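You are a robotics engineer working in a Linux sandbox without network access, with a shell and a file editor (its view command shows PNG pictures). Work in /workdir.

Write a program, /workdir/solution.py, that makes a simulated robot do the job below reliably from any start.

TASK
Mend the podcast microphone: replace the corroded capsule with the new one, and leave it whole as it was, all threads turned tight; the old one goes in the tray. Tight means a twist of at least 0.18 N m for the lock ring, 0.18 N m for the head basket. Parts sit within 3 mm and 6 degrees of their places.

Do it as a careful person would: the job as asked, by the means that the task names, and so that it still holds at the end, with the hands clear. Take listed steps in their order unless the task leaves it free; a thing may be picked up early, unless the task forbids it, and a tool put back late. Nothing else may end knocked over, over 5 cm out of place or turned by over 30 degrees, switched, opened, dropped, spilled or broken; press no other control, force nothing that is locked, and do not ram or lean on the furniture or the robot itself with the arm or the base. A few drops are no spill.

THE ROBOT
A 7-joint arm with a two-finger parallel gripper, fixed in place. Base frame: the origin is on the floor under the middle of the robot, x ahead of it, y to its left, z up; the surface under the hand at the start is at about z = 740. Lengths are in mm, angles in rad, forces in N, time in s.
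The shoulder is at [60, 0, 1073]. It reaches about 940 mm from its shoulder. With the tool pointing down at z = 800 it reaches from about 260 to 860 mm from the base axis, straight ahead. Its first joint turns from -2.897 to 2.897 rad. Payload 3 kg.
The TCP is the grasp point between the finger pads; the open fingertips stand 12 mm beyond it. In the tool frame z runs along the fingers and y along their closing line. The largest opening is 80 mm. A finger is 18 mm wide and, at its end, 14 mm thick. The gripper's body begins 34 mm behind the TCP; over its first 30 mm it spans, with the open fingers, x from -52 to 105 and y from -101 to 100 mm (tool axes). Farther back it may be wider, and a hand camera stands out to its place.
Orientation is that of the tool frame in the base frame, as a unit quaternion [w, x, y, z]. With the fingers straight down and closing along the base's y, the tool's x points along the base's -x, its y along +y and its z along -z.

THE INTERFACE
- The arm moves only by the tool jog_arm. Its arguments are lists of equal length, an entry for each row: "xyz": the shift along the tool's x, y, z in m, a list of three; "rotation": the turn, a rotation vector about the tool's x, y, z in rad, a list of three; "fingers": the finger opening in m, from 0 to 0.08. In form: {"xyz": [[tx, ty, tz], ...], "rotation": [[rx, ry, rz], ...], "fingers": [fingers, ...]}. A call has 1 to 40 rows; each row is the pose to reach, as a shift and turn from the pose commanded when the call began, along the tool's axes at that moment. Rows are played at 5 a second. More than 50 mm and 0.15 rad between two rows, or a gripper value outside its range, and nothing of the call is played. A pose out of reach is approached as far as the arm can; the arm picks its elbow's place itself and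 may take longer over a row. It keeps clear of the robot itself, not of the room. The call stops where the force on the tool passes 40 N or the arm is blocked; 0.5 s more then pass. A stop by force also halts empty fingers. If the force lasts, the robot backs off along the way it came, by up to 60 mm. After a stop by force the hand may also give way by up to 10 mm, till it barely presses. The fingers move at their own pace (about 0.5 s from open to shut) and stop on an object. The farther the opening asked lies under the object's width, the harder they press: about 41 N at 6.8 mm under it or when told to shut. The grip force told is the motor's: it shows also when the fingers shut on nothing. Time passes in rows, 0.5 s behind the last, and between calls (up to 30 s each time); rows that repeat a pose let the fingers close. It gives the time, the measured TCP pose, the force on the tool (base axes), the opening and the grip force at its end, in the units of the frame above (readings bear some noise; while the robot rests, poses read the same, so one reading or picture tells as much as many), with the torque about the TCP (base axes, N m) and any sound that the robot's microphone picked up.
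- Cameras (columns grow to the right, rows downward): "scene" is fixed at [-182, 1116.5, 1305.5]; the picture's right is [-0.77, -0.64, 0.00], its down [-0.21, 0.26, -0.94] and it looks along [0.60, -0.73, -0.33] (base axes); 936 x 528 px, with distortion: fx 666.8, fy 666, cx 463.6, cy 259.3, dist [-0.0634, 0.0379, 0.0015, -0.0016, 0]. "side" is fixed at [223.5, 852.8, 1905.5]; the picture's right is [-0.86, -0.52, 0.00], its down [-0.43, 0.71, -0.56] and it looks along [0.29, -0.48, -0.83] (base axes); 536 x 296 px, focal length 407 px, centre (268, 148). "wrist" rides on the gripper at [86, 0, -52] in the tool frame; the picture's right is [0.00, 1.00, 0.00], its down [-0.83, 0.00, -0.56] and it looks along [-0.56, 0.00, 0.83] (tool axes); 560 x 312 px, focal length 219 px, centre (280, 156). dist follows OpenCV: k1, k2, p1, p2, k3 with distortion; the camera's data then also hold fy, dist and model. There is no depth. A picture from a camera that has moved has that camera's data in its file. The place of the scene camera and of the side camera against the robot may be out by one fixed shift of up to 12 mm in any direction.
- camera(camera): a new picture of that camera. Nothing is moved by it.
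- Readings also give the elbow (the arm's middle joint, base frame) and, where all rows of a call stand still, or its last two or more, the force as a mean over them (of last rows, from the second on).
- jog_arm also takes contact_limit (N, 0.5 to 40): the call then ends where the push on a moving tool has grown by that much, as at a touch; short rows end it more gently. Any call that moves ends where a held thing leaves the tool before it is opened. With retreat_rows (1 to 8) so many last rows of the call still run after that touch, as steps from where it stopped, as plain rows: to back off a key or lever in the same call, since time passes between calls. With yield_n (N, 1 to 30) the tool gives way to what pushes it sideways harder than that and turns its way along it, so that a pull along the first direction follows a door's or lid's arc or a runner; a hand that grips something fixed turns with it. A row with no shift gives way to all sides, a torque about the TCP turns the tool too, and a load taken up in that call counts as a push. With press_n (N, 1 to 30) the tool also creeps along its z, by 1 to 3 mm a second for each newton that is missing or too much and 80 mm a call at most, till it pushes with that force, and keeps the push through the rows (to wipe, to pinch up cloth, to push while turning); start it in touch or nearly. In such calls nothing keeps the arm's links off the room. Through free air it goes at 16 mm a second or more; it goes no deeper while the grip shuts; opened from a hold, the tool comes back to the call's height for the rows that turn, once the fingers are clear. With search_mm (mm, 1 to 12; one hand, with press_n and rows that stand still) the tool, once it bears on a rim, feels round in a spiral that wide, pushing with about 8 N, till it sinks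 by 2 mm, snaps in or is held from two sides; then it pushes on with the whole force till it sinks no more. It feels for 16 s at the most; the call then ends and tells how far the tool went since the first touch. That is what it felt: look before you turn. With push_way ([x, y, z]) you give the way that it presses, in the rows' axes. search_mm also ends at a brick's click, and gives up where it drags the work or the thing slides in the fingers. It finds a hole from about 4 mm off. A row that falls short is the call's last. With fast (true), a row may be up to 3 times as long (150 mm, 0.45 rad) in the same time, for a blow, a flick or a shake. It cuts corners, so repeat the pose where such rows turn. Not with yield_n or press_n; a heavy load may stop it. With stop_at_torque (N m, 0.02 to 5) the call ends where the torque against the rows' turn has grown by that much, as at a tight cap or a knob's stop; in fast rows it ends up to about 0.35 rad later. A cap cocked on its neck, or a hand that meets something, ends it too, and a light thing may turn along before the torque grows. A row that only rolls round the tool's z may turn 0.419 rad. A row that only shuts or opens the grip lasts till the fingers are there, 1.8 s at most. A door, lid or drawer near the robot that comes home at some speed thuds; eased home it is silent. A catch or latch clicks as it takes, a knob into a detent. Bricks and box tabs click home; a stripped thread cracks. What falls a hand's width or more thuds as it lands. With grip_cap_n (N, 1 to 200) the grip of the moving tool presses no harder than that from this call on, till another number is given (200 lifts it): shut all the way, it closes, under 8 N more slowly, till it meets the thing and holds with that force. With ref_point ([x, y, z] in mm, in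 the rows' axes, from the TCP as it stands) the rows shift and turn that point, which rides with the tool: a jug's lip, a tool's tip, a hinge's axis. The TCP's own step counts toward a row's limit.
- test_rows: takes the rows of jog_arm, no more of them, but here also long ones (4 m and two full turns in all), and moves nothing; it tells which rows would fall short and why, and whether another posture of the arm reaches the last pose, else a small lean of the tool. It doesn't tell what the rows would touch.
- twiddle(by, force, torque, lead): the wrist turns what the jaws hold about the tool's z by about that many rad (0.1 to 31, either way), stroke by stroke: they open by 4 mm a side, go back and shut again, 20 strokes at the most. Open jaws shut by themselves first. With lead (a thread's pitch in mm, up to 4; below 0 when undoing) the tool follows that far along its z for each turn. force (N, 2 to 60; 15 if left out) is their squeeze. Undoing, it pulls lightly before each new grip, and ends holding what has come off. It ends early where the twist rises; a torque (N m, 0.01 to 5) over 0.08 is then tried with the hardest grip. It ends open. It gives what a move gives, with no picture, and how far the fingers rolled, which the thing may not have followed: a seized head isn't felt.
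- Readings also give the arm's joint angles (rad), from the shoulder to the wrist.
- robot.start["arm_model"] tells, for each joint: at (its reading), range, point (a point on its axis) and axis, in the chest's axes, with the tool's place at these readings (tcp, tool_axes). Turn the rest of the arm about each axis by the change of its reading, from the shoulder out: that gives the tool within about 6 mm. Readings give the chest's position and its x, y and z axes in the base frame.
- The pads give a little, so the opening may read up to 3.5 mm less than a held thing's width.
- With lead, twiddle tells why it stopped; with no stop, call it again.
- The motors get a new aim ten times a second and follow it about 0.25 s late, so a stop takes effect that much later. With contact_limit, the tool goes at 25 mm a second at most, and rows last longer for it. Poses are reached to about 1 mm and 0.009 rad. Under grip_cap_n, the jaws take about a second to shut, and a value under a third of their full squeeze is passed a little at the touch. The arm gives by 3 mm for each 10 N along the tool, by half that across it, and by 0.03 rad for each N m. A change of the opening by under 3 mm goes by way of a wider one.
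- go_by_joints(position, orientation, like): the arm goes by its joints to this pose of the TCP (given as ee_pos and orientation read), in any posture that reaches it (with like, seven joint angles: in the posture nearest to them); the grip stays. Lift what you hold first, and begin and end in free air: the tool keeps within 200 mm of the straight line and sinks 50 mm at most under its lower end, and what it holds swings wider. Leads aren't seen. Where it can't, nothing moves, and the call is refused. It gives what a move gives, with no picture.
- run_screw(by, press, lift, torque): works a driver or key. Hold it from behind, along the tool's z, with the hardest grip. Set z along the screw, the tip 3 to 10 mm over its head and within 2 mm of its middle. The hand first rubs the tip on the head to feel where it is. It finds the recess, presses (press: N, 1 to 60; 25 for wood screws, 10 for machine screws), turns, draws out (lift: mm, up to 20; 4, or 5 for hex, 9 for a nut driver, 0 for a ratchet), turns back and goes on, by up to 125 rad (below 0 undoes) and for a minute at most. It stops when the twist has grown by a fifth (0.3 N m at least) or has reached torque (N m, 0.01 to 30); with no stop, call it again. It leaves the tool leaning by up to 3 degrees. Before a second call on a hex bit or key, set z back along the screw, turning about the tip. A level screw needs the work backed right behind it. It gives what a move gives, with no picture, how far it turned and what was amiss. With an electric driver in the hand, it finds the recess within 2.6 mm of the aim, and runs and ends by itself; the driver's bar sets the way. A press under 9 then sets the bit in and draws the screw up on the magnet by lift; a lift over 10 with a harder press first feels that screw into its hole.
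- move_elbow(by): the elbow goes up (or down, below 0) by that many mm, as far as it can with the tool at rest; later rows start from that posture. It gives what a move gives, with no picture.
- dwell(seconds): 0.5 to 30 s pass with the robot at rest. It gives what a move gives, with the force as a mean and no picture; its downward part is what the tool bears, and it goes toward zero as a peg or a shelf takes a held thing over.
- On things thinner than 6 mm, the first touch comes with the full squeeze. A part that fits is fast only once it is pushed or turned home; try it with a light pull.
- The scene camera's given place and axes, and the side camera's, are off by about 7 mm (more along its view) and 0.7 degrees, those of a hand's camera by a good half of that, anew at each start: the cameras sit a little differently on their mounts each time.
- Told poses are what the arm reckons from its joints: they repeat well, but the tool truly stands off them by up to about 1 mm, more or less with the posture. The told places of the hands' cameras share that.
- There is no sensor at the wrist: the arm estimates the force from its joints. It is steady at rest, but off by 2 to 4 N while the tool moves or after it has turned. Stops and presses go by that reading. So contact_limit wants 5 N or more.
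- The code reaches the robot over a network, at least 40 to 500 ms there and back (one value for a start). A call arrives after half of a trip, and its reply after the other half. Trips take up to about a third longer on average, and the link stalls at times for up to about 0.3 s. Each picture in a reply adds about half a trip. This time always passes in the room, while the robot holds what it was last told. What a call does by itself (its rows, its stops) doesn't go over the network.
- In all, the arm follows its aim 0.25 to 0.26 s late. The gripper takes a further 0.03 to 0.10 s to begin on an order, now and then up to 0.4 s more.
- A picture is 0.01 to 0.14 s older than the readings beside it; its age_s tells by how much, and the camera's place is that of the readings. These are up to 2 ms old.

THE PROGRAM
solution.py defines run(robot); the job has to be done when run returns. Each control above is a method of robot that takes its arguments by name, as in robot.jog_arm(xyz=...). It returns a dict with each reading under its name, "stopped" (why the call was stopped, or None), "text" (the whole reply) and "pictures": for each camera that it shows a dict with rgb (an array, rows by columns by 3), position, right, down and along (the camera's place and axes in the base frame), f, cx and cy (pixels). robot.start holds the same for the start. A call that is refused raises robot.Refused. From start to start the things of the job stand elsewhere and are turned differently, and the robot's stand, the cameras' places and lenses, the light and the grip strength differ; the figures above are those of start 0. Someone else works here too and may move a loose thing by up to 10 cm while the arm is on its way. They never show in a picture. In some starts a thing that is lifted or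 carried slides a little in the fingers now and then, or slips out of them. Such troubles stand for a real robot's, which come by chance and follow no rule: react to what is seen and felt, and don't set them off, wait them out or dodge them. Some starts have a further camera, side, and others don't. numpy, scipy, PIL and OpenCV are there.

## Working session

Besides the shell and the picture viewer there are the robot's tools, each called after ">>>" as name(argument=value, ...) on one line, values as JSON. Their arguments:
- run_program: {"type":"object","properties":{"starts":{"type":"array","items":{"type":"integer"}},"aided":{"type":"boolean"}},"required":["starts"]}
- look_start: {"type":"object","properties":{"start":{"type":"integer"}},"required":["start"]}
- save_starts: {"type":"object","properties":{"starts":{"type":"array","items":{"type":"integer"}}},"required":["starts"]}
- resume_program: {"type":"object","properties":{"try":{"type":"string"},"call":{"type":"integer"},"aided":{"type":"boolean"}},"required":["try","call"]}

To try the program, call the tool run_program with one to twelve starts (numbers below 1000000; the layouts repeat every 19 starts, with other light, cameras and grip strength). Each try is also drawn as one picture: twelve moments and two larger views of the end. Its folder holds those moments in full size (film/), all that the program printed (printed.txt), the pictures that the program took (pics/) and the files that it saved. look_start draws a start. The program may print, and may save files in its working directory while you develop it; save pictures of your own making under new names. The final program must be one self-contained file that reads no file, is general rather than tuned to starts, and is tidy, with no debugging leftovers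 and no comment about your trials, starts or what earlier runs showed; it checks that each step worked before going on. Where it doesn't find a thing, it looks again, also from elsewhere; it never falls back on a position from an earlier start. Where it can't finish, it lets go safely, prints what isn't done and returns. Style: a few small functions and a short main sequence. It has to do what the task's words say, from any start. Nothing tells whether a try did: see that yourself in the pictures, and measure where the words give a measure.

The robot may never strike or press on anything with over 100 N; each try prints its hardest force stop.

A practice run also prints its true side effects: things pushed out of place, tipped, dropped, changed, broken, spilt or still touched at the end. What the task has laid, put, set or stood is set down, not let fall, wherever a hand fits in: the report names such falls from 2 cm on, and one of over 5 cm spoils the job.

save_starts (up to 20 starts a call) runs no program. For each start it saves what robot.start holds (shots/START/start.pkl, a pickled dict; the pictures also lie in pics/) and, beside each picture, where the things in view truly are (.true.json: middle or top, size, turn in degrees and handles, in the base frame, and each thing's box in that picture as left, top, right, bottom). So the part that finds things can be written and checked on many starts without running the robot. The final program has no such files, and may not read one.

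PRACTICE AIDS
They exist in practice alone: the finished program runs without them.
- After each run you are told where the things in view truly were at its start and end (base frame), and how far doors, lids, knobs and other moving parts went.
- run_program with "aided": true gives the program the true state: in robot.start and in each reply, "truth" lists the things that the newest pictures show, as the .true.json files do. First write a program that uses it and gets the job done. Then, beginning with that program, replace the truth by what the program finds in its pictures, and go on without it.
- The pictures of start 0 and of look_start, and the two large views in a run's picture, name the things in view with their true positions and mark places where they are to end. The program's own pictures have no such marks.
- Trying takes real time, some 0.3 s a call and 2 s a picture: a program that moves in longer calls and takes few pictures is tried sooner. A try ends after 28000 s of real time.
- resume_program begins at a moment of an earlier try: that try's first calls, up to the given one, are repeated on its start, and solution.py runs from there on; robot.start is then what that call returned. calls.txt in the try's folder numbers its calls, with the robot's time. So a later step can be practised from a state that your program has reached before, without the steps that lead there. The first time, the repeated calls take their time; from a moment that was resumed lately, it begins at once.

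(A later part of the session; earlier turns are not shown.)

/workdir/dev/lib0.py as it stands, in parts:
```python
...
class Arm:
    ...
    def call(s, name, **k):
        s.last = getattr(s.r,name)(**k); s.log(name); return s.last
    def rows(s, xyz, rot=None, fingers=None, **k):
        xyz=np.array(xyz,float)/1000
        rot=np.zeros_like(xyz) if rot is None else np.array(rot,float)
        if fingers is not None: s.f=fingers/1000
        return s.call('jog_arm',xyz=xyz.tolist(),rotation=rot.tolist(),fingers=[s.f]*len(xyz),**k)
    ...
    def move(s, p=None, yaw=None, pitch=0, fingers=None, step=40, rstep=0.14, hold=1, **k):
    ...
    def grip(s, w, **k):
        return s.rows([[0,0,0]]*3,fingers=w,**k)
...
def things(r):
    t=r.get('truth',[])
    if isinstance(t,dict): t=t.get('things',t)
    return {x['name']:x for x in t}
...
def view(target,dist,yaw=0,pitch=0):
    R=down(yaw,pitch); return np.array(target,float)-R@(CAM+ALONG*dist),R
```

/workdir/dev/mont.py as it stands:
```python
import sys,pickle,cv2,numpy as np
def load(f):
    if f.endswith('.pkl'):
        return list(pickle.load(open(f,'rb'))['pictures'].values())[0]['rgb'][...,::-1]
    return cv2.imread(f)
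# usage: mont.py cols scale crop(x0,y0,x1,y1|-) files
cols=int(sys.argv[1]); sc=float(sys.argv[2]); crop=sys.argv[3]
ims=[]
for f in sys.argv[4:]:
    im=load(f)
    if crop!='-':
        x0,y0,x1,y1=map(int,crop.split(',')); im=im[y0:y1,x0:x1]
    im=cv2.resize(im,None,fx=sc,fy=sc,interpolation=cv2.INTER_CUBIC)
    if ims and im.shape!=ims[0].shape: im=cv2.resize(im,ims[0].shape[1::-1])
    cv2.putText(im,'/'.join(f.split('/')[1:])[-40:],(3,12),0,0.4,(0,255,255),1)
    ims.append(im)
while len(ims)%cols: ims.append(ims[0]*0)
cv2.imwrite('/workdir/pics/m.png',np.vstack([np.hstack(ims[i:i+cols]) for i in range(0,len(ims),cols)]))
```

View /workdir/pics/m.png

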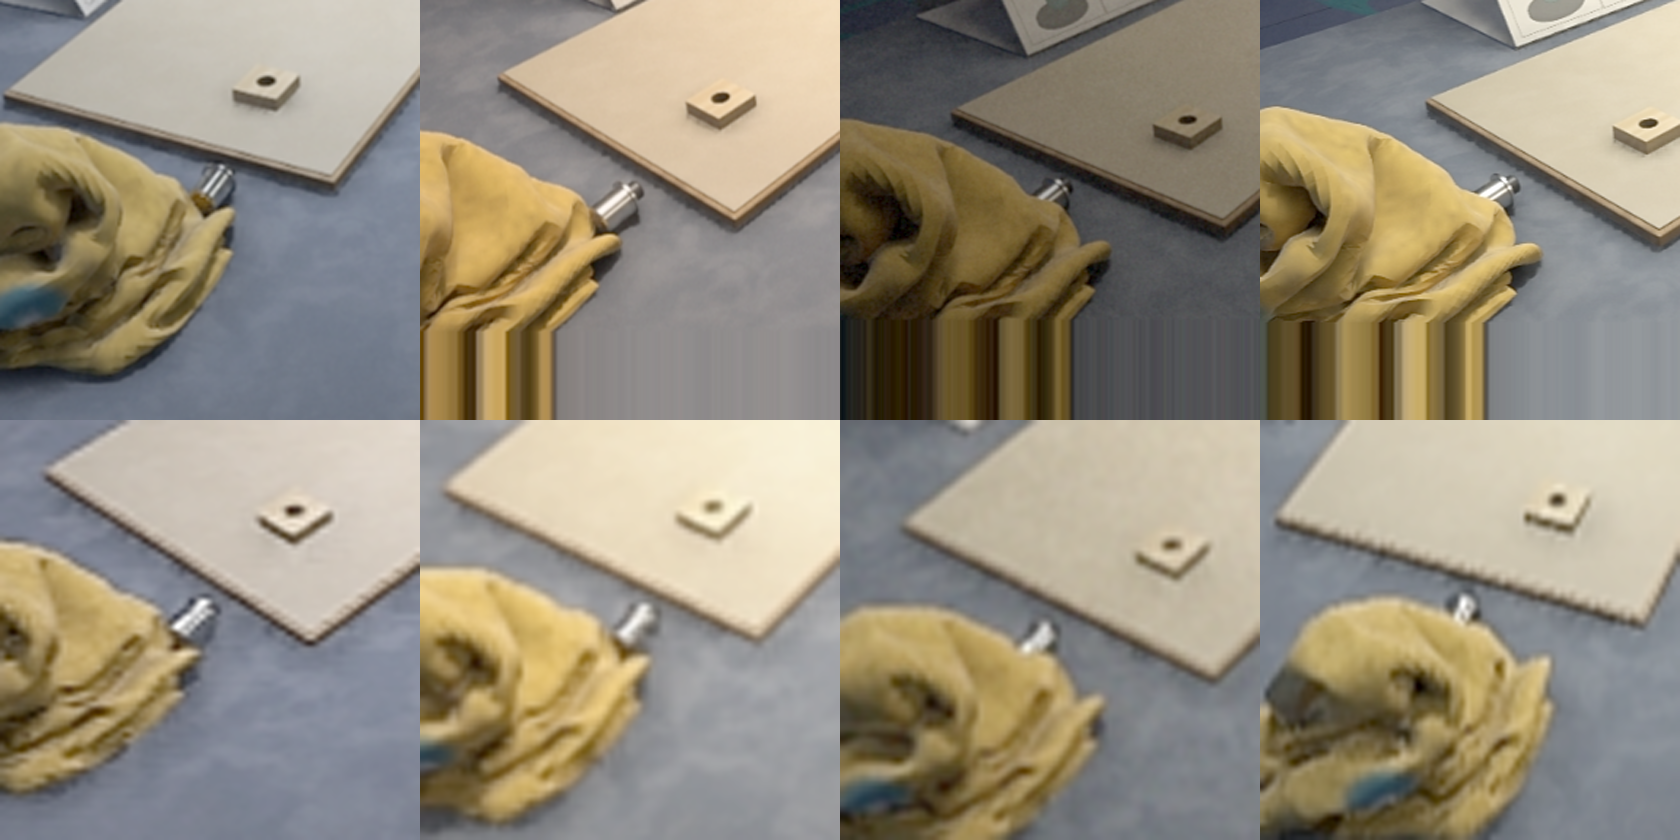

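```bash
cd /workdir; cat > dev/e5.py <<'E'
NAMES=('new capsule','foam insert','lock ring','head basket','corroded capsule','podcast microphone','red scrap tray')
class A2(Arm):
    T={}; held=None; rel=None
    def note(s,r):
        for k,t in things(r).items():
            if k=='tray': s.T[k]=t
            if k not in NAMES: continue
            c=np.array(t['centre'])
            if k==s.held:
                rel=s.R.T@(c-s.p)
                if s.rel is not None and np.abs(rel-s.rel).max()>1.5: print('  SLID',k,'t',s.last['time_s'],np.round(s.rel,1),np.round(rel,1),'tilt',t['tilt'],'at',s.p,c)
                s.rel=rel
            elif k in s.T and np.abs(c-s.T[k]['centre']).max()>1.5: print('  MOVED',k,'t',s.last['time_s'],s.T[k]['centre'],c,t['tilt'],'hand',s.p)
            s.T[k]=t
    def log(s,tag=''):
        l=s.last
        for ln in l['text'].split('\n'):
            if ln.startswith(('sound','out of','stopped:','fingers rolled')) or (ln.startswith('stopped') and 'as much as' not in ln): print(tag,l['time_s'],ln[:120])
        s.note(l)
    def pic(s,cam='wrist',tag=''):
        r=s.r.camera(camera=cam); s.n+=1; r['last']={k:v for k,v in s.last.items() if k!='pictures'}; s.note(r); r['T']=dict(s.T)
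        pickle.dump(r,open(f'p{s.n:03d}_{tag}.pkl','wb'))
def pick(a,name,dz,cap=30):
    for i in range(2):
        c=np.array(a.T[name]['centre']); z=a.T[name]['foot_top_z'][0]+dz
        a.move([*c[:2],max(890,z+50)],0,fingers=80); a.pic(tag=name.split()[0]+'_far')
        if np.linalg.norm(c-a.T[name]['centre'])<3: break
    a.move([*c[:2],z+35]); a.pic(tag=name.split()[0]+'_near'); a.move([*c[:2],z],0,step=8)
    a.grip(0,grip_cap_n=cap); a.held=name; a.rel=None; a.note(a.last)
def letgo(a):
    a.held=None; a.grip(min(80,a.last['gripper_width']+25)); a.move([*a.p[:2],max(890,a.p[2]+40)])
def park(a,xy,z):
    a.move([*xy,a.p[2]],0)
    a.move([*xy,z+10]); a.pic(tag='park')
    a.move([*xy,z-6],step=1.5,contact_limit=6)
    letgo(a)
def put(a,z,over):
    m=a.T['podcast microphone']['centre'][:2]
    a.move([a.p[0],a.p[1],over+10],0); a.pic(tag='held')
    a.move([*m,a.p[2]],0)
    a.move([*m,over],0,step=10); a.move([*m,over],0,step=10); a.pic(tag='over')
    a.move([*m,z-5],0,step=2,contact_limit=6); print('put',a.held,a.p[2]-z)
def undo(a):
    n=a.held; a.held=None
    for i in range(3):
        a.call('twiddle',by=-25,force=30,lead=-1.0)
        if a.last['finger_force']>3: break
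    a.held=n; a.rel=None; a.note(a.last)
def doup(a):
    a.held=None
    for i in range(2):
        a.call('twiddle',by=25,force=20,lead=1.0,torque=0.45)
        if a.last['stopped']: break
    letgo(a)
def run(robot):
    a=A2(robot); a.note(robot.start)
    m=np.array(a.T['head basket']['centre'][:2]); az=np.arctan2(m[1],m[0]-60)
    for d in (0,-200,250):
        p,R=view([*(m+[0,d]),754],380,0); a.move(p,0); a.pic(tag='survey')
    for yaw in (az-1.2,az+0.3,az+1.8,az+3.1):
        a.move([*m,915],yaw,hold=2); a.pic(tag='cal')
    a.move([*m,915],0)
    pick(a,'head basket',46); undo(a); a.move(a.p+[0,0,60]); a.pic(tag='lifted'); park(a,m+[10,-150],800)
    pick(a,'foam insert',17,12); a.move(a.p+[0,0,40],step=10); a.pic(tag='lifted'); park(a,m+[100,-100],771)
    pick(a,'lock ring',13); undo(a); a.move(a.p+[0,0,40],step=10); a.pic(tag='lifted'); park(a,m+[-60,-90] if 0 else m+[110,-200],768)
    pick(a,'corroded capsule',29); a.move(a.p+[0,0,40],step=10); a.pic(tag='lifted'); park(a,a.T['tray']['top'][:2],787)
    pick(a,'new capsule',29); put(a,852,867); letgo(a); a.pic(tag='done')
    pick(a,'lock ring',14); put(a,841,880); doup(a); a.pic(tag='done')
    pick(a,'foam insert',17,12); put(a,856,882); letgo(a); a.pic(tag='done')
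    pick(a,'head basket',46); put(a,860,920); doup(a); a.pic(tag='done')
E
cat dev/lib0.py dev/e5.py > solution.py
```

```text
(no output)
```

>>> run_program(starts=[1,4,6,7,9,10,11,12], aided=true)

```text
start 1: the program crashed; ended at 198 s after 33 calls; force stops 0; side effects: none; picture: runs/009_start1/film.png
truly, at the start (base frame, mm): new capsule middle [628.0, 509.0, 772.0], turned 60.0 degrees; head basket middle [680.0, 260.0, 846.0], turned -90.0 degrees; tray top [680.0, -30.0, 758.0], turned -90.0 degrees; red scrap tray middle [680.0, -30.0, 765.0], turned -90.0 degrees
truly, at the end (base frame, mm): new capsule middle [628.0, 509.0, 772.0], turned 60.0 degrees; head basket middle [677.0, 254.0, 849.0], turned -44.0 degrees; tray top [680.0, -30.0, 758.0], turned -90.0 degrees; podcast microphone middle [677.0, 254.0, 793.0], turned -61.0 degrees; red scrap tray middle [680.0, -30.0, 765.0], turned -90.0 degrees; beige kit board middle [730.0, 260.0, 753.0], turned -90.0 degrees; microphone leaflet middle [1025.0, 279.0, 873.0], turned -92.0 degrees; folded yellow t-shirt middle [913.0, -260.0, 777.0], turned -89.0 degrees
twiddle 95.6 fingers rolled: -13.631
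  MOVED head basket t 95.6 [680.0, 260.0, 846.0] [680. 260. 848.] 0 hand [680.5 258.9 862.9]
twiddle 156.9 fingers rolled: -7.034
twiddle 156.9 stopped: it turns too hard, or the strokes slip, at about 0.95 N m
  MOVED head basket t 156.9 [680.0, 260.0, 848.0] [679. 262. 849.] 0 hand [679.9 262.8 865.8]
  MOVED podcast microphone t 156.9 [680.0, 260.0, 793.0] [679. 262. 793.] 0 hand [679.9 262.8 865.8]
twiddle 183.9 fingers rolled: -1.536
twiddle 183.9 stopped: the grip shut on nothing
  MOVED head basket t 183.9 [679.0, 262.0, 849.0] [677. 254. 849.] 0 hand [644.8 264.2 862.7]
  MOVED podcast microphone t 183.9 [679.0, 262.0, 793.0] [677. 254. 793.] 0 hand [644.8 264.2 862.7]
  SLID head basket t 185.1 [33.6  4.9 13.4] [33.5  4.6 74.1] tilt 0 at [644.8 263.7 923.2] [677. 254. 849.]
  SLID head basket t 190.5 [33.5  4.6 74.1] [ 13.2 143.8  74.1] tilt 0 at [690.  110.5 923.8] [677. 254. 849.]
  SLID head basket t 191.9 [ 13.2 143.8  74.1] [ 12.6 143.6 -39.4] tilt 0 at [689.9 110.3 810.1] [677. 254. 849.]
  SLID head basket t 195.1 [ 12.6 143.6 -39.4] [ 12.3 144.2 -55.1] tilt 0 at [689.7 110.  793.3] [677. 254. 849.]
Traceback (most recent call last):
  File "solution.py", line 133, in run
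    pick(a,'foam insert',17,12); a.move(a.p+[0,0,40],step=10); a.pic(tag='lifted'); park(a,m+[100,-100],771)
    ~~~~^^^^^^^^^^^^^^^^^^^^^^^
  File "solution.py", line 94, in pick
    c=np.array(a.T[name]['centre']); z=a.T[name]['foot_top_z'][0]+dz
               ~~~^^^^^^
KeyError: 'foam insert'

start 4: the program ran to its end; ended at 597 s after 146 calls; force stops 0; side effects: none; picture: runs/009_start4/film.png
truly, at the start (base frame, mm): new capsule middle [609.0, 540.0, 772.0], turned 153.0 degrees; head basket middle [530.0, 360.0, 846.0], turned -90.0 degrees; tray top [530.0, 70.0, 758.0], turned -90.0 degrees; podcast microphone middle [530.0, 360.0, 793.0], turned -90.0 degrees; beige kit board middle [580.0, 360.0, 753.0], turned -90.0 degrees; red scrap tray middle [530.0, 70.0, 765.0], turned -90.0 degrees
truly, at the end (base frame, mm): new capsule middle [530.0, 359.0, 841.0], turned 152.0 degrees; head basket middle [530.0, 359.0, 846.0], turned -93.0 degrees; corroded capsule middle [531.0, 70.0, 776.0], turned -90.0 degrees; tray top [530.0, 70.0, 758.0], turned -90.0 degrees; podcast microphone middle [530.0, 359.0, 793.0], turned -93.0 degrees; beige kit board middle [580.0, 360.0, 753.0], turned -90.0 degrees; red scrap tray middle [530.0, 70.0, 765.0], turned -90.0 degrees; microphone leaflet middle [873.0, 329.0, 873.0], turned -90.0 degrees
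twiddle 94.9 fingers rolled: -13.98
  MOVED head basket t 94.9 [530.0, 360.0, 846.0] [530. 360. 848.] 0 hand [529.5 358.8 862. ]
twiddle 142.8 fingers rolled: -9.425
twiddle 142.8 stopped: it has come off its thread and is still held
  MOVED head basket t 142.8 [530.0, 360.0, 848.0] [531. 360. 855.] 1 hand [530.8 359.4 868.8]
twiddle 262.0 fingers rolled: -17.122
  MOVED lock ring t 262.0 [530.0, 360.0, 833.0] [530. 360. 836.] 0 hand [529.7 359.5 842.2]
twiddle 279.5 fingers rolled: -3.142
twiddle 279.5 stopped: it has come off its thread and is still held
  MOVED lock ring t 279.5 [530.0, 360.0, 836.0] [530. 361. 841.] 0 hand [529.6 359.5 847.8]
put new capsule 0.5
put lock ring 6.399999999999977
twiddle 421.6 fingers rolled: 17.453
  MOVED lock ring t 421.6 [530.0, 361.0, 839.0] [530. 360. 834.] 0 hand [530.1 358.9 845.2]
twiddle 448.9 fingers rolled: 2.775
twiddle 448.9 stopped: the twist at the wrist rose to the torque asked for
put foam insert 0.10000000000002274
put head basket 3.2000000000000455
twiddle 560.6 fingers rolled: 17.453
  MOVED head basket t 560.6 [530.0, 360.0, 849.0] [530. 360. 846.] 0 hand [530.  360.  863.6]
twiddle 594.9 fingers rolled: 1.501
twiddle 594.9 stopped: the twist at the wrist rose to the torque asked for

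start 6: the program ran to its end; ended at 325 s after 141 calls; force stops 1, the hardest at 49 N; side effects: dm basket on the floor; dm mic was pushed out of place; picture: runs/009_start6/film.png
truly, at the start (base frame, mm): new capsule middle [668.0, 489.0, 772.0], turned 91.0 degrees; head basket middle [630.0, 360.0, 846.0], turned -90.0 degrees; tray top [630.0, 70.0, 758.0], turned -90.0 degrees; red scrap tray middle [630.0, 70.0, 765.0], turned -90.0 degrees
truly, at the end (base frame, mm): new capsule middle [614.0, 164.0, 767.0], turned -13.0 degrees; foam insert middle [720.0, 89.0, 768.0], turned -150.0 degrees; lock ring middle [610.0, 30.0, 855.0], turned -126.0 degrees; head basket middle [571.0, -492.0, 25.0], turned 172.0 degrees; corroded capsule middle [610.0, 30.0, 863.0], turned -125.0 degrees; tray top [628.0, 63.0, 758.0], turned -91.0 degrees; podcast microphone middle [610.0, 30.0, 815.0], turned -126.0 degrees; red scrap tray middle [628.0, 63.0, 765.0], turned -91.0 degrees; folded yellow t-shirt middle [863.0, -160.0, 777.0], turned -89.0 degrees; folded yellow t-shirt middle [872.0, -167.0, 756.0], turned -91.0 degrees; pile board middle [870.0, -165.0, 743.0], turned -90.0 degrees; beige kit board middle [680.0, 360.0, 753.0], turned -90.0 degrees
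 [632.3  42.4 890.5]
  MOVED head basket t 240.5 [724.0, 68.0, 779.0] [724.  66. 779.] 90 hand [631.9  43.7 890.3]
  MOVED corroded capsule t 240.5 [633.0, 42.0, 890.0] [632.  44. 890.] 1 hand [631.9  43.7 890.3]
  MOVED podcast microphone t 240.5 [632.0, 42.0, 842.0] [631.  44. 842.] 1 hand [631.9  43.7 890.3]
  MOVED head basket t 241.7 [724.0, 66.0, 779.0] [732.  66. 779.] 90 hand [632.   42.4 882.3]
  MOVED corroded capsule t 241.7 [632.0, 44.0, 890.0] [631.  43. 881.] 7 hand [632.   42.4 882.3]
  MOVED podcast microphone t 241.7 [631.0, 44.0, 842.0] [636.  44. 834.] 7 hand [632.   42.4 882.3]
  MOVED head basket t 244.6 [732.0, 66.0, 779.0] [738.  67. 779.] 90 hand [632.   43.2 876.9]
  MOVED corroded capsule t 244.6 [630.0, 43.0, 880.0] [630.  43. 875.] 11 hand [632.   43.2 876.9]
  MOVED podcast microphone t 244.6 [636.0, 44.0, 833.0] [639.  45. 828.] 11 hand [632.   43.2 876.9]
put lock ring 35.89999999999998
twiddle 259.7 fingers rolled: 0.384
twiddle 259.7 stopped: the grip shut on nothing
  MOVED lock ring t 259.7 [631.0, 44.0, 867.0] [631.  44. 855.] 0 hand [631.5  43.3 882.1]
  MOVED head basket t 259.7 [738.0, 67.0, 779.0] [745.  40. 779.] 91 hand [631.5  43.3 882.1]
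  MOVED corroded capsule t 259.7 [630.0, 43.0, 875.0] [630.  44. 863.] 0 hand [631.5  43.3 882.1]
  MOVED podcast microphone t 259.7 [639.0, 45.0, 828.0] [631.  44. 815.] 0 hand [631.5  43.3 882.1]
  MOVED podcast microphone t 276.0 [631.0, 44.0, 815.0] [619.  38. 824.] 10 hand [633.1  46.3 898.2]
  MOVED red scrap tray t 276.0 [631.0, 65.0, 765.0] [628.  63. 777.] 10 hand [633.1  46.3 898.2]
  MOVED podcast microphone t 277.7 [619.0, 38.0, 824.0] [609.  31. 817.] 3 hand [629.9  43.9 878.6]
  MOVED red scrap tray t 277.7 [628.0, 63.0, 777.0] [629.  64. 767.] 3 hand [629.9  43.9 878.6]
  MOVED lock ring t 278.8 [631.0, 44.0, 855.0] [608.  31. 856.] 2 hand [630.1  43.3 880.1]
  MOVED corroded capsule t 278.8 [630.0, 44.0, 863.0] [607.  30. 864.] 3 hand [630.1  43.3 880.1]
put foam insert 24.100000000000023
  MOVED foam insert t 282.1 [632.0, 44.0, 879.0] [720.  90. 768.] 0 hand [630.1  43.2 880.3]
  MOVED lock ring t 282.1 [608.0, 30.0, 856.0] [610.  30. 855.] 0 hand [630.1  43.2 880.3]
  MOVED corroded capsule t 282.1 [607.0, 30.0, 864.0] [610.  30. 863.] 0 hand [630.1  43.2 880.3]
put head basket 59.5
twiddle 321.8 fingers rolled: 1.745
twiddle 321.8 stopped: the grip shut on nothing
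  MOVED head basket t 321.8 [611.0, 31.0, 905.0] [ 571. -492.   25.] 91 hand [611.9  30.1 916.6]

start 7: the program ran to its end; ended at 632 s after 147 calls; force stops 0; side effects: none; picture: runs/009_start7/film.png
truly, at the start (base frame, mm): new capsule middle [648.0, 495.0, 772.0], turned 94.0 degrees; head basket middle [580.0, 260.0, 846.0], turned -90.0 degrees; tray top [580.0, -30.0, 758.0], turned -90.0 degrees
truly, at the end (base frame, mm): new capsule middle [579.0, 259.0, 841.0], turned 82.0 degrees; head basket middle [579.0, 259.0, 846.0], turned -112.0 degrees; corroded capsule middle [580.0, -30.0, 776.0], turned -71.0 degrees; tray top [580.0, -30.0, 758.0], turned -90.0 degrees; podcast microphone middle [579.0, 259.0, 793.0], turned -82.0 degrees; beige kit board middle [630.0, 260.0, 753.0], turned -90.0 degrees; red scrap tray middle [580.0, -30.0, 765.0], turned -90.0 degrees; microphone leaflet middle [908.0, 289.0, 873.0], turned -90.0 degrees
twiddle 107.1 fingers rolled: -16.947
  MOVED head basket t 107.1 [580.0, 260.0, 846.0] [580. 260. 849.] 0 hand [579.8 260.5 863.7]
twiddle 179.9 fingers rolled: -8.762
twiddle 189.8 fingers rolled: -4.538
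twiddle 189.8 stopped: it has come off its thread and is still held
  MOVED head basket t 189.8 [581.0, 261.0, 849.0] [581. 261. 855.] 1 hand [580.6 263.2 871.6]
  SLID head basket t 196.0 [-2.4  0.4 16.6] [-0.7  0.5 16.1] tilt 0 at [587.5 161.2 931.1] [587. 162. 915.]
twiddle 306.5 fingers rolled: -16.947
  MOVED lock ring t 306.5 [581.0, 261.0, 833.0] [581. 261. 836.] 0 hand [580.4 260.9 844.5]
twiddle 324.2 fingers rolled: -3.142
twiddle 324.2 stopped: it has come off its thread and is still held
  MOVED lock ring t 324.2 [581.0, 261.0, 836.0] [581. 261. 841.] 1 hand [580.3 261.9 849.5]
put new capsule 0.7000000000000455
put lock ring 3.3999999999999773
twiddle 463.0 fingers rolled: 17.628
  MOVED lock ring t 463.0 [581.0, 261.0, 836.0] [581. 261. 833.] 0 hand [580.4 260.7 841.8]
twiddle 496.5 fingers rolled: 1.501
twiddle 496.5 stopped: the twist at the wrist rose to the torque asked for
  MOVED lock ring t 496.5 [581.0, 261.0, 833.0] [580. 259. 833.] 0 hand [580.  261.  841.6]
  MOVED podcast microphone t 496.5 [581.0, 261.0, 793.0] [580. 259. 793.] 0 hand [580.  261.  841.6]
put foam insert -0.2999999999999545
put head basket 3.1000000000000227
twiddle 604.9 fingers rolled: 17.628
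  MOVED head basket t 604.9 [580.0, 259.0, 849.0] [580. 259. 846.] 0 hand [580.5 259.2 860.2]
twiddle 629.9 fingers rolled: 1.344
twiddle 629.9 stopped: the twist at the wrist rose to the torque asked for

start 9: the program ran to its end; ended at 634 s after 146 calls; force stops 0; side effects: none; picture: runs/009_start9/film.png
truly, at the start (base frame, mm): new capsule middle [516.0, 619.0, 772.0], turned 45.0 degrees; head basket middle [530.0, 410.0, 846.0], turned -90.0 degrees; tray top [530.0, 120.0, 758.0], turned -90.0 degrees; red scrap tray middle [530.0, 120.0, 765.0], turned -90.0 degrees
truly, at the end (base frame, mm): new capsule middle [530.0, 409.0, 841.0], turned 43.0 degrees; head basket middle [530.0, 410.0, 846.0], turned 89.0 degrees; corroded capsule middle [530.0, 120.0, 776.0], turned -90.0 degrees; tray top [530.0, 120.0, 758.0], turned -90.0 degrees; podcast microphone middle [530.0, 410.0, 793.0], turned -91.0 degrees; beige kit board middle [580.0, 410.0, 753.0], turned -90.0 degrees; red scrap tray middle [530.0, 120.0, 765.0], turned -90.0 degrees; microphone leaflet middle [854.0, 449.0, 873.0], turned -88.0 degrees
twiddle 104.7 fingers rolled: -14.155
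  MOVED head basket t 104.7 [530.0, 410.0, 846.0] [530. 410. 848.] 0 hand [530.  410.3 863.7]
twiddle 138.2 fingers rolled: -6.109
twiddle 138.2 stopped: it has come off its thread and is still held
  MOVED head basket t 138.2 [530.0, 410.0, 848.0] [530. 410. 854.] 1 hand [529.8 409.8 869.3]
twiddle 252.4 fingers rolled: -13.98
  MOVED lock ring t 252.4 [530.0, 410.0, 833.0] [530. 410. 835.] 0 hand [529.8 409.  841.8]
twiddle 284.6 fingers rolled: -6.283
twiddle 284.6 stopped: it has come off its thread and is still held
  MOVED lock ring t 284.6 [530.0, 410.0, 835.0] [530. 410. 841.] 0 hand [529.6 410.2 847.8]
put new capsule 0.10000000000002274
put lock ring 3.2999999999999545
twiddle 443.8 fingers rolled: 17.279
  MOVED lock ring t 443.8 [530.0, 410.0, 836.0] [530. 410. 833.] 0 hand [530.  409.6 840.8]
twiddle 482.1 fingers rolled: 4.119
twiddle 482.1 stopped: the twist at the wrist rose to the torque asked for
put foam insert -0.2999999999999545
put head basket 3.2000000000000455
twiddle 602.9 fingers rolled: 17.279
  MOVED head basket t 602.9 [530.0, 410.0, 849.0] [530. 410. 846.] 0 hand [530.  409.9 860.5]
twiddle 630.0 fingers rolled: 1.501
twiddle 630.0 stopped: the twist at the wrist rose to the torque asked for

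start 10: the program ran to its end; ended at 639 s after 146 calls; force stops 0; side effects: none; picture: runs/009_start10/film.png
truly, at the start (base frame, mm): new capsule middle [594.0, 565.0, 772.0], turned -117.0 degrees; head basket middle [530.0, 260.0, 846.0], turned -90.0 degrees; tray top [530.0, -30.0, 758.0], turned -90.0 degrees; red scrap tray middle [530.0, -30.0, 765.0], turned -90.0 degrees; podcast microphone middle [530.0, 260.0, 793.0], turned -90.0 degrees; beige kit board middle [580.0, 260.0, 753.0], turned -90.0 degrees
truly, at the end (base frame, mm): new capsule middle [529.0, 243.0, 841.0], turned -141.0 degrees; head basket middle [528.0, 243.0, 846.0], turned 68.0 degrees; corroded capsule middle [529.0, -30.0, 776.0], turned -90.0 degrees; tray top [530.0, -30.0, 758.0], turned -90.0 degrees; podcast microphone middle [528.0, 243.0, 793.0], turned -115.0 degrees; beige kit board middle [580.0, 260.0, 753.0], turned -90.0 degrees; red scrap tray middle [530.0, -30.0, 765.0], turned -90.0 degrees; microphone leaflet middle [857.0, 368.0, 873.0], turned -88.0 degrees
twiddle 112.9 fingers rolled: -17.122
  MOVED head basket t 112.9 [530.0, 260.0, 846.0] [530. 260. 849.] 0 hand [529.4 260.7 862.9]
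twiddle 130.3 fingers rolled: -3.142
twiddle 130.3 stopped: it has come off its thread and is still held
  MOVED head basket t 130.3 [530.0, 260.0, 849.0] [530. 260. 854.] 1 hand [528.7 259.8 868.8]
twiddle 253.9 fingers rolled: -17.122
  MOVED lock ring t 253.9 [530.0, 260.0, 833.0] [530. 260. 836.] 0 hand [529.4 260.8 844.1]
twiddle 271.4 fingers rolled: -3.142
twiddle 271.4 stopped: it has come off its thread and is still held
  MOVED lock ring t 271.4 [530.0, 260.0, 836.0] [530. 260. 842.] 1 hand [529.  260.2 849.8]
put new capsule 0.39999999999997726
put lock ring 3.3999999999999773
twiddle 425.8 fingers rolled: 17.628
  MOVED lock ring t 425.8 [530.0, 259.0, 836.0] [530. 259. 833.] 0 hand [529.5 259.7 840.9]
twiddle 475.6 fingers rolled: 6.353
twiddle 475.6 stopped: the twist at the wrist rose to the torque asked for
put foam insert -1.6000000000000227
put head basket 3.0
twiddle 596.5 fingers rolled: 17.628
  MOVED head basket t 596.5 [530.0, 259.0, 849.0] [530. 259. 846.] 0 hand [529.  258.7 859.6]
twiddle 635.1 fingers rolled: 3.211
twiddle 635.1 stopped: the twist at the wrist rose to the torque asked for
  MOVED new capsule t 635.1 [530.0, 258.0, 841.0] [529. 243. 841.] 0 hand [537.1 257.8 863.5]
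  MOVED foam insert t 635.1 [530.0, 259.0, 853.0] [528. 243. 853.] 0 hand [537.1 257.8 863.5]
  MOVED lock ring t 635.1 [530.0, 259.0, 833.0] [528. 243. 833.] 0 hand [537.1 257.8 863.5]
  MOVED head basket t 635.1 [530.0, 259.0, 846.0] [528. 243. 846.] 0 hand [537.1 257.8 863.5]
  MOVED podcast microphone t 635.1 [530.0, 259.0, 793.0] [528. 243. 793.] 0 hand [537.1 257.8 863.5]

start 11: the program ran to its end; ended at 360 s after 142 calls; force stops 3, the hardest at 46 N; side effects: dm mic was pushed out of place; picture: runs/009_start11/film.png
truly, at the start (base frame, mm): new capsule middle [506.0, 532.0, 772.0], turned 179.0 degrees; head basket middle [530.0, 360.0, 846.0], turned -90.0 degrees; tray top [530.0, 70.0, 758.0], turned -90.0 degrees
truly, at the end (base frame, mm): new capsule middle [585.0, 220.0, 772.0], turned 57.0 degrees; lock ring middle [531.0, 68.0, 833.0], turned 137.0 degrees; head basket middle [561.0, -108.0, 765.0], turned 115.0 degrees; corroded capsule middle [531.0, 69.0, 841.0], turned 137.0 degrees; tray top [484.0, -64.0, 752.0], turned -148.0 degrees; podcast microphone middle [531.0, 68.0, 793.0], turned 137.0 degrees; red scrap tray middle [484.0, -65.0, 759.0], turned -148.0 degrees; beige kit board middle [580.0, 360.0, 753.0], turned -90.0 degrees; folded yellow t-shirt middle [764.0, -160.0, 777.0], turned -89.0 degrees; folded yellow t-shirt middle [773.0, -167.0, 756.0], turned -91.0 degrees; pile board middle [770.0, -165.0, 743.0], turned -90.0 degrees; microphone leaflet middle [851.0, 335.0, 873.0], turned -91.0 degrees
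MOVED podcast microphone t 245.3 [533.0, 70.0, 842.0] [531.  70. 841.] 0 hand [530.4  69.9 889.9]
  MOVED corroded capsule t 246.4 [531.0, 69.0, 889.0] [531.  70. 879.] 1 hand [530.6  70.  880.2]
  MOVED podcast microphone t 246.4 [531.0, 70.0, 841.0] [532.  70. 832.] 1 hand [530.6  70.  880.2]
  MOVED corroded capsule t 252.8 [531.0, 70.0, 879.0] [532.  69. 841.] 0 hand [531.5  69.4 842.1]
  MOVED podcast microphone t 252.8 [531.0, 70.0, 832.0] [532.  70. 794.] 0 hand [531.5  69.4 842.1]
put lock ring 1.1000000000000227
twiddle 307.4 fingers rolled: 9.529
twiddle 307.4 stopped: the twist at the wrist rose to the torque asked for
  MOVED lock ring t 307.4 [532.0, 70.0, 833.0] [531.  68. 833.] 0 hand [532.1  68.2 846.2]
  MOVED podcast microphone t 307.4 [532.0, 70.0, 794.0] [531.  68. 793.] 0 hand [532.1  68.2 846.2]
  MOVED new capsule t 313.9 [614.0, 142.0, 772.0] [585. 220. 772.] 180 hand [653.8 164.7 806.1]
put foam insert 16.799999999999955
  MOVED foam insert t 330.0 [530.0, 69.0, 871.0] [530.  81. 872.] 6 hand [530.4  68.6 872.7]
  MOVED foam insert t 331.3 [530.0, 81.0, 872.0] [530.  81. 911.] 5 hand [530.8  68.2 912.9]
  MOVED foam insert t 333.2 [530.0, 81.0, 911.0] [593. -25. 888.] 5 hand [593.  -47.  889.8]
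  MOVED foam insert t 334.9 [593.0, -25.0, 888.0] [593. -25. 807.] 5 hand [593.  -47.2 808.6]
  MOVED foam insert t 337.1 [593.0, -25.0, 807.0] [605. -22. 798.] 25 hand [595.8 -45.6 783.6]
  MOVED head basket t 337.1 [593.0, -47.0, 765.0] [595. -52. 765.] 90 hand [595.8 -45.6 783.6]
  MOVED foam insert t 343.1 [605.0, -22.0, 798.0] [606. -24. 799.] 26 hand [596.6 -46.8 783.7]
  MOVED foam insert t 344.8 [606.0, -24.0, 799.0] [604. -22. 935.] 27 hand [594.5 -45.  920.1]
  MOVED foam insert t 346.8 [604.0, -22.0, 935.0] [1036.  200.  601.] 102 hand [531.1  67.8 921. ]
  SLID head basket t 346.8 [ 1.4 -4.8 19.2] [ -30.3 -176.1  155.6] tilt 91 at [531.1  67.8 921. ] [ 561. -108.  765.]
  MOVED red scrap tray t 346.8 [491.0, -61.0, 759.0] [484. -65. 759.] 7 hand [531.1  67.8 921. ]
  MOVED foam insert t 347.9 [1036.0, 200.0, 601.0] [993. 271. 352.] 120 hand [531.1  67.8 919.1]
  SLID head basket t 347.9 [ -30.3 -176.1  155.6] [ -30.3 -176.   153.7] tilt 91 at [531.1  67.8 919.1] [ 561. -108.  765.]
  SLID head basket t 355.4 [ -30.4 -175.8  154.7] [ -29.8 -176.   106.6] tilt 91 at [531.1  68.1 871.4] [ 561. -108.  765.]
put head basket 11.399999999999977
twiddle 357.5 fingers rolled: 0.0
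twiddle 357.5 stopped: the jaws are shut, and hold nothing

start 12: the program ran to its end; ended at 583 s after 146 calls; force stops 0; side effects: none; picture: runs/009_start12/film.png
truly, at the start (base frame, mm): new capsule middle [547.0, 549.0, 772.0], turned -19.0 degrees; head basket middle [580.0, 410.0, 846.0], turned -90.0 degrees; tray top [580.0, 120.0, 758.0], turned -90.0 degrees
truly, at the end (base frame, mm): new capsule middle [579.0, 409.0, 841.0], turned -20.0 degrees; head basket middle [579.0, 409.0, 846.0], turned 91.0 degrees; corroded capsule middle [580.0, 120.0, 776.0], turned -90.0 degrees; tray top [580.0, 120.0, 758.0], turned -90.0 degrees; podcast microphone middle [579.0, 409.0, 793.0], turned -91.0 degrees; beige kit board middle [630.0, 410.0, 753.0], turned -90.0 degrees; red scrap tray middle [580.0, 120.0, 765.0], turned -90.0 degrees; microphone leaflet middle [909.0, 453.0, 873.0], turned -90.0 degrees
twiddle 111.9 fingers rolled: -16.947
  MOVED head basket t 111.9 [580.0, 410.0, 846.0] [580. 410. 849.] 0 hand [580.3 409.5 863.9]
twiddle 129.0 fingers rolled: -3.316
twiddle 129.0 stopped: it has come off its thread and is still held
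  MOVED head basket t 129.0 [580.0, 410.0, 849.0] [580. 410. 854.] 0 hand [580.3 409.6 869. ]
twiddle 250.6 fingers rolled: -17.122
  MOVED lock ring t 250.6 [580.0, 410.0, 833.0] [580. 410. 836.] 0 hand [580.2 408.5 843.2]
twiddle 267.9 fingers rolled: -3.142
twiddle 267.9 stopped: it has come off its thread and is still held
  MOVED lock ring t 267.9 [580.0, 410.0, 836.0] [580. 410. 841.] 1 hand [580.8 410.2 848.7]
  SLID lock ring t 275.3 [-0.1 -0.3  7.7] [-1.7 -0.1  7.3] tilt 1 at [653.8 277.2 888.3] [654. 279. 881.]
put new capsule 0.7000000000000455
put lock ring 3.6000000000000227
twiddle 412.5 fingers rolled: 17.279
  MOVED lock ring t 412.5 [580.0, 410.0, 836.0] [580. 410. 833.] 0 hand [580.2 409.2 842. ]
twiddle 439.4 fingers rolled: 2.548
twiddle 439.4 stopped: the twist at the wrist rose to the torque asked for
put foam insert 0.2999999999999545
put head basket 3.3999999999999773
twiddle 554.2 fingers rolled: 17.279
  MOVED head basket t 554.2 [579.0, 409.0, 849.0] [579. 409. 846.] 0 hand [579.  408.8 860.3]
twiddle 579.5 fingers rolled: 1.501
twiddle 579.5 stopped: the twist at the wrist rose to the torque asked for
```

```bash
cd /workdir; for s in 6 11; do echo == $s; head -12 runs/009_start$s/printed.txt | cut -c1-150; done; grep -h sound runs/009*/printed.txt | sort | uniq | head
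```

```text
== 6
twiddle 111.1 fingers rolled: -16.947
  MOVED head basket t 111.1 [630.0, 360.0, 846.0] [630. 360. 849.] 0 hand [629.8 359.5 862.5]
twiddle 129.1 fingers rolled: -3.142
twiddle 129.1 stopped: it has come off its thread and is still held
  MOVED head basket t 129.1 [630.0, 360.0, 849.0] [630. 360. 854.] 1 hand [630.4 360.1 868. ]
jog_arm 134.9 stopped in row 19: the held thing left the tool; the commanded pose is now the measured one
  SLID head basket t 134.9 [-0.7 -0.2 13.3] [ 37.5 -10.3 149.7] tilt 91 at [635.6 279.5 928.7] [662. 251. 779.]
  SLID head basket t 136.6 [ 37.5 -10.3 149.7] [-26.3 -38.5  31.1] tilt 91 at [639.6 210.  810. ] [662. 251. 779.]
  SLID head basket t 139.3 [-26.3 -38.5  31.1] [-26.9 -38.8  22.5] tilt 90 at [639.6 210.4 801.4] [662. 252. 779.]
  MOVED head basket t 140.7 [662.0, 252.0, 779.0] [673. 258. 779.] 90 hand [639.4 210.3 801.4]
  MOVED foam insert t 153.5 [630.0, 360.0, 853.0] [630. 360. 855.] 1 hand [630.1 359.8 856.3]
  MOVED foam insert t 163.1 [730.0, 260.0, 768.0] [730. 248. 769.] 4 hand [730.1 259.8 770.4]
== 11
twiddle 96.9 fingers rolled: -13.98
  MOVED head basket t 96.9 [530.0, 360.0, 846.0] [530. 360. 848.] 0 hand [530.2 359.9 862.1]
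twiddle 129.7 fingers rolled: -6.283
twiddle 129.7 stopped: it has come off its thread and is still held
  MOVED head basket t 129.7 [530.0, 360.0, 848.0] [530. 360. 854.] 1 hand [530.1 360.8 868.1]
  MOVED foam insert t 166.0 [629.0, 260.0, 768.0] [629. 248. 769.] 4 hand [629.3 259.9 770.9]
  MOVED foam insert t 167.5 [629.0, 248.0, 769.0] [630. 248. 888.] 4 hand [630.1 259.5 890.2]
  MOVED foam insert t 169.2 [630.0, 248.0, 888.0] [529. 339. 889.] 4 hand [529.4 360.3 890.4]
  MOVED foam insert t 170.5 [530.0, 338.0, 889.0] [530. 338. 873.] 4 hand [529.7 359.7 874.5]
  MOVED foam insert t 172.6 [530.0, 338.0, 873.0] [532. 339. 860.] 52 hand [532.8 358.5 847.3]
twiddle 180.8 fingers rolled: 0.0
twiddle 180.8 stopped: the jaws are shut, and hold nothing
```

```bash
cd /workdir; ls runs/009_start11/*.pkl | sed -n 12,19p; python3 dev/mont.py 3 2 130,150,430,312 $(ls runs/009_start11/*.pkl | sed -n 14,16p) $(ls runs/009_start6/*.pkl | sed -n 14,16p)
```

```text
runs/009_start11/p012_foam_far.pkl
runs/009_start11/p013_foam_near.pkl
runs/009_start11/p014_lifted.pkl
runs/009_start11/p015_park.pkl
runs/009_start11/p016_lock_far.pkl
runs/009_start11/p017_lock_near.pkl
runs/009_start11/p018_lifted.pkl
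runs/009_start11/p019_park.pkl
```

View /workdir/pics/m.png

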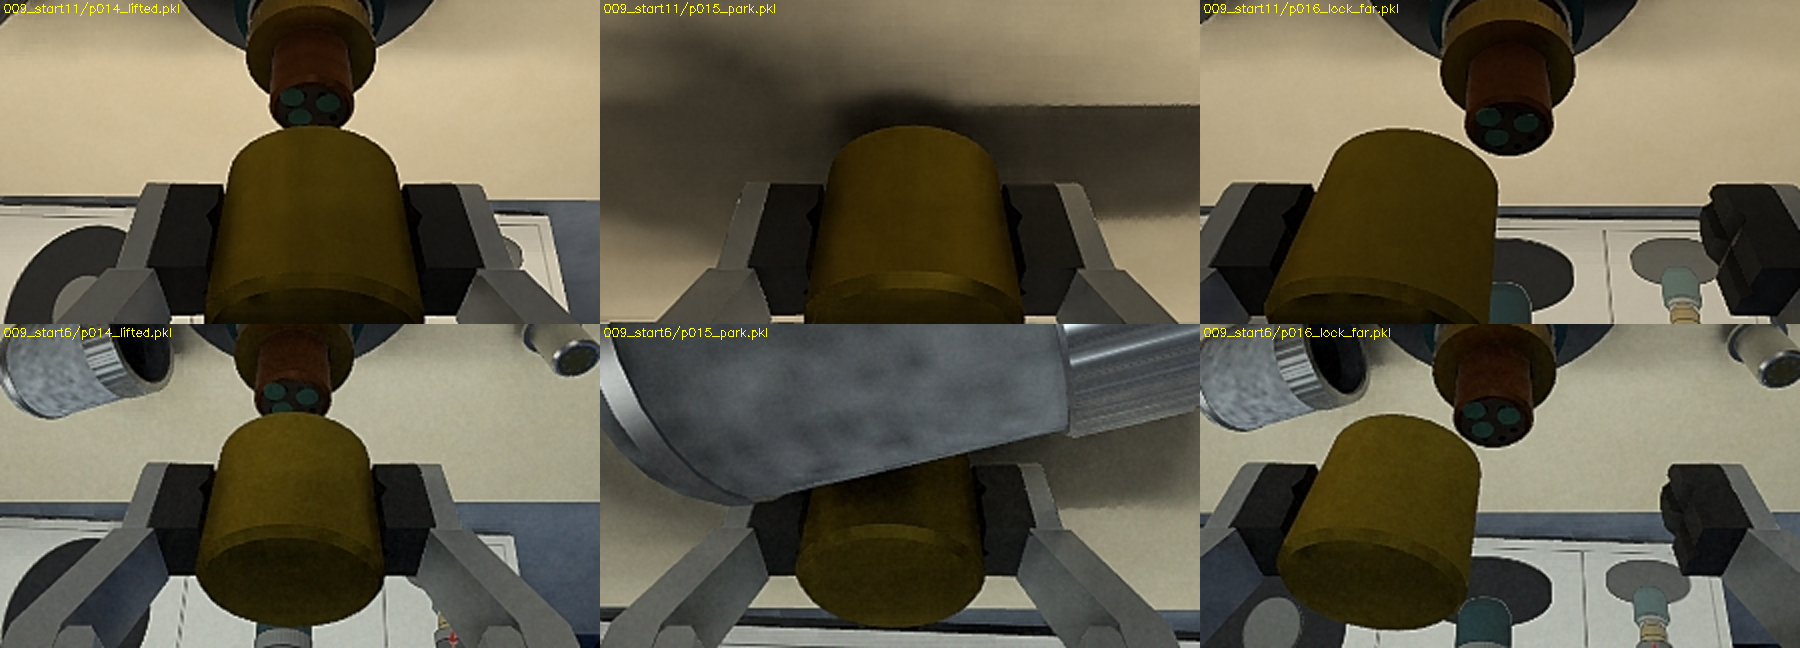

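```bash
cd /workdir; grep -n twiddle runs/009_start1/calls.txt | head -1; cat > dev/e6.py <<'E'
import sys
def run(robot):
    sys.stdout=open('log.txt','w',buffering=1)
    a=Arm(robot); a.log=lambda t:None
    def st(tag,names=('head basket','podcast microphone')):
        l=a.last;T=things(l)
        print(tag,'t%.0f'%l['time_s'],l['ee_pos'],'y%.0f'%np.degrees(a.wyaw),'j7 %.2f'%l['joint angles'][6],'F',l['contact_force'],'Tz',l['ft_torque'][2],'w',l['gripper_width'],[(T[k]['centre'],T[k]['yaw'],T[k]['tilt']) for k in names if k in T],(l['stopped'] or '')[:60],l.get('sound',''))
    def roll(ang,dz,per=0.3,**k):
        n=int(np.ceil(abs(ang)/per)); t=np.arange(1,n+1)/n
        a.rows([[0,0,dz*u] for u in t],[[0,0,ang*u] for u in t],**k)
    m=[680,260]; az=np.arctan2(260,620); z=860
    a.grip(62); a.pic()
    for i in range(3):
        a.move([*m,z],az-1.7); a.move([*m,z],az-1.7); st('back')
        a.grip(0,grip_cap_n=200); st('grip')
        roll(-5.0,-0.8-0.5); z+=0.8; st('roll')
        a.grip(62)
    a.move([*m,z],az-1.7); a.move([*m,z],az-1.7); a.grip(0)
    roll(-3.2,-0.5); st('roll')
    for i in range(9):
        roll(-0.2,-0.03,stop_at_torque=0.5); st('fine')
    for i in range(4):
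        a.rows([[0,0,-1]]*2); st('pull')
    a.move([*m,880]); a.move([*m,880],az+3.3); a.move([*m,872],az+3.3)
    a.move([*m,858],az+3.3,step=1.5,contact_limit=6); st('touch'); z=a.p[2]
    for i in range(3):
        roll(5.0,0.8,stop_at_torque=0.5); z-=0.8; st('roll')
        a.grip(62); a.move([*m,z],az+3.3); a.move([*m,z],az+3.3); a.grip(0); st('grip')
    roll(3.2,0.5,stop_at_torque=0.5); st('roll')
    roll(1.2,0.2,per=0.03,stop_at_torque=0.45); st('tight')
    roll(0.2,0.0,per=0.02,stop_at_torque=0.45); st('again')
E
cat dev/lib0.py dev/e6.py > solution.py
```

```text
23:23 95.6 s twiddle
```

>>> resume_program(try="009_start1", call=21, aided=true)

```text
start 1: the program ran to its end; ended at 171 s after 62 calls; force stops 0; side effects: dm basket is still touched; picture: runs/010_start1/film.png
truly, at the start (base frame, mm): new capsule middle [628.0, 509.0, 772.0], turned 60.0 degrees; head basket middle [680.0, 260.0, 846.0], turned -90.0 degrees; tray top [680.0, -30.0, 758.0], turned -90.0 degrees; red scrap tray middle [680.0, -30.0, 765.0], turned -90.0 degrees
truly, at the end (base frame, mm): new capsule middle [628.0, 509.0, 772.0], turned 60.0 degrees; head basket middle [680.0, 260.0, 846.0], turned -24.0 degrees; tray top [680.0, -30.0, 758.0], turned -90.0 degrees; podcast microphone middle [680.0, 260.0, 793.0], turned -90.0 degrees; beige kit board middle [730.0, 260.0, 753.0], turned -90.0 degrees; red scrap tray middle [680.0, -30.0, 765.0], turned -90.0 degrees; microphone leaflet middle [1025.0, 279.0, 873.0], turned -92.0 degrees
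```

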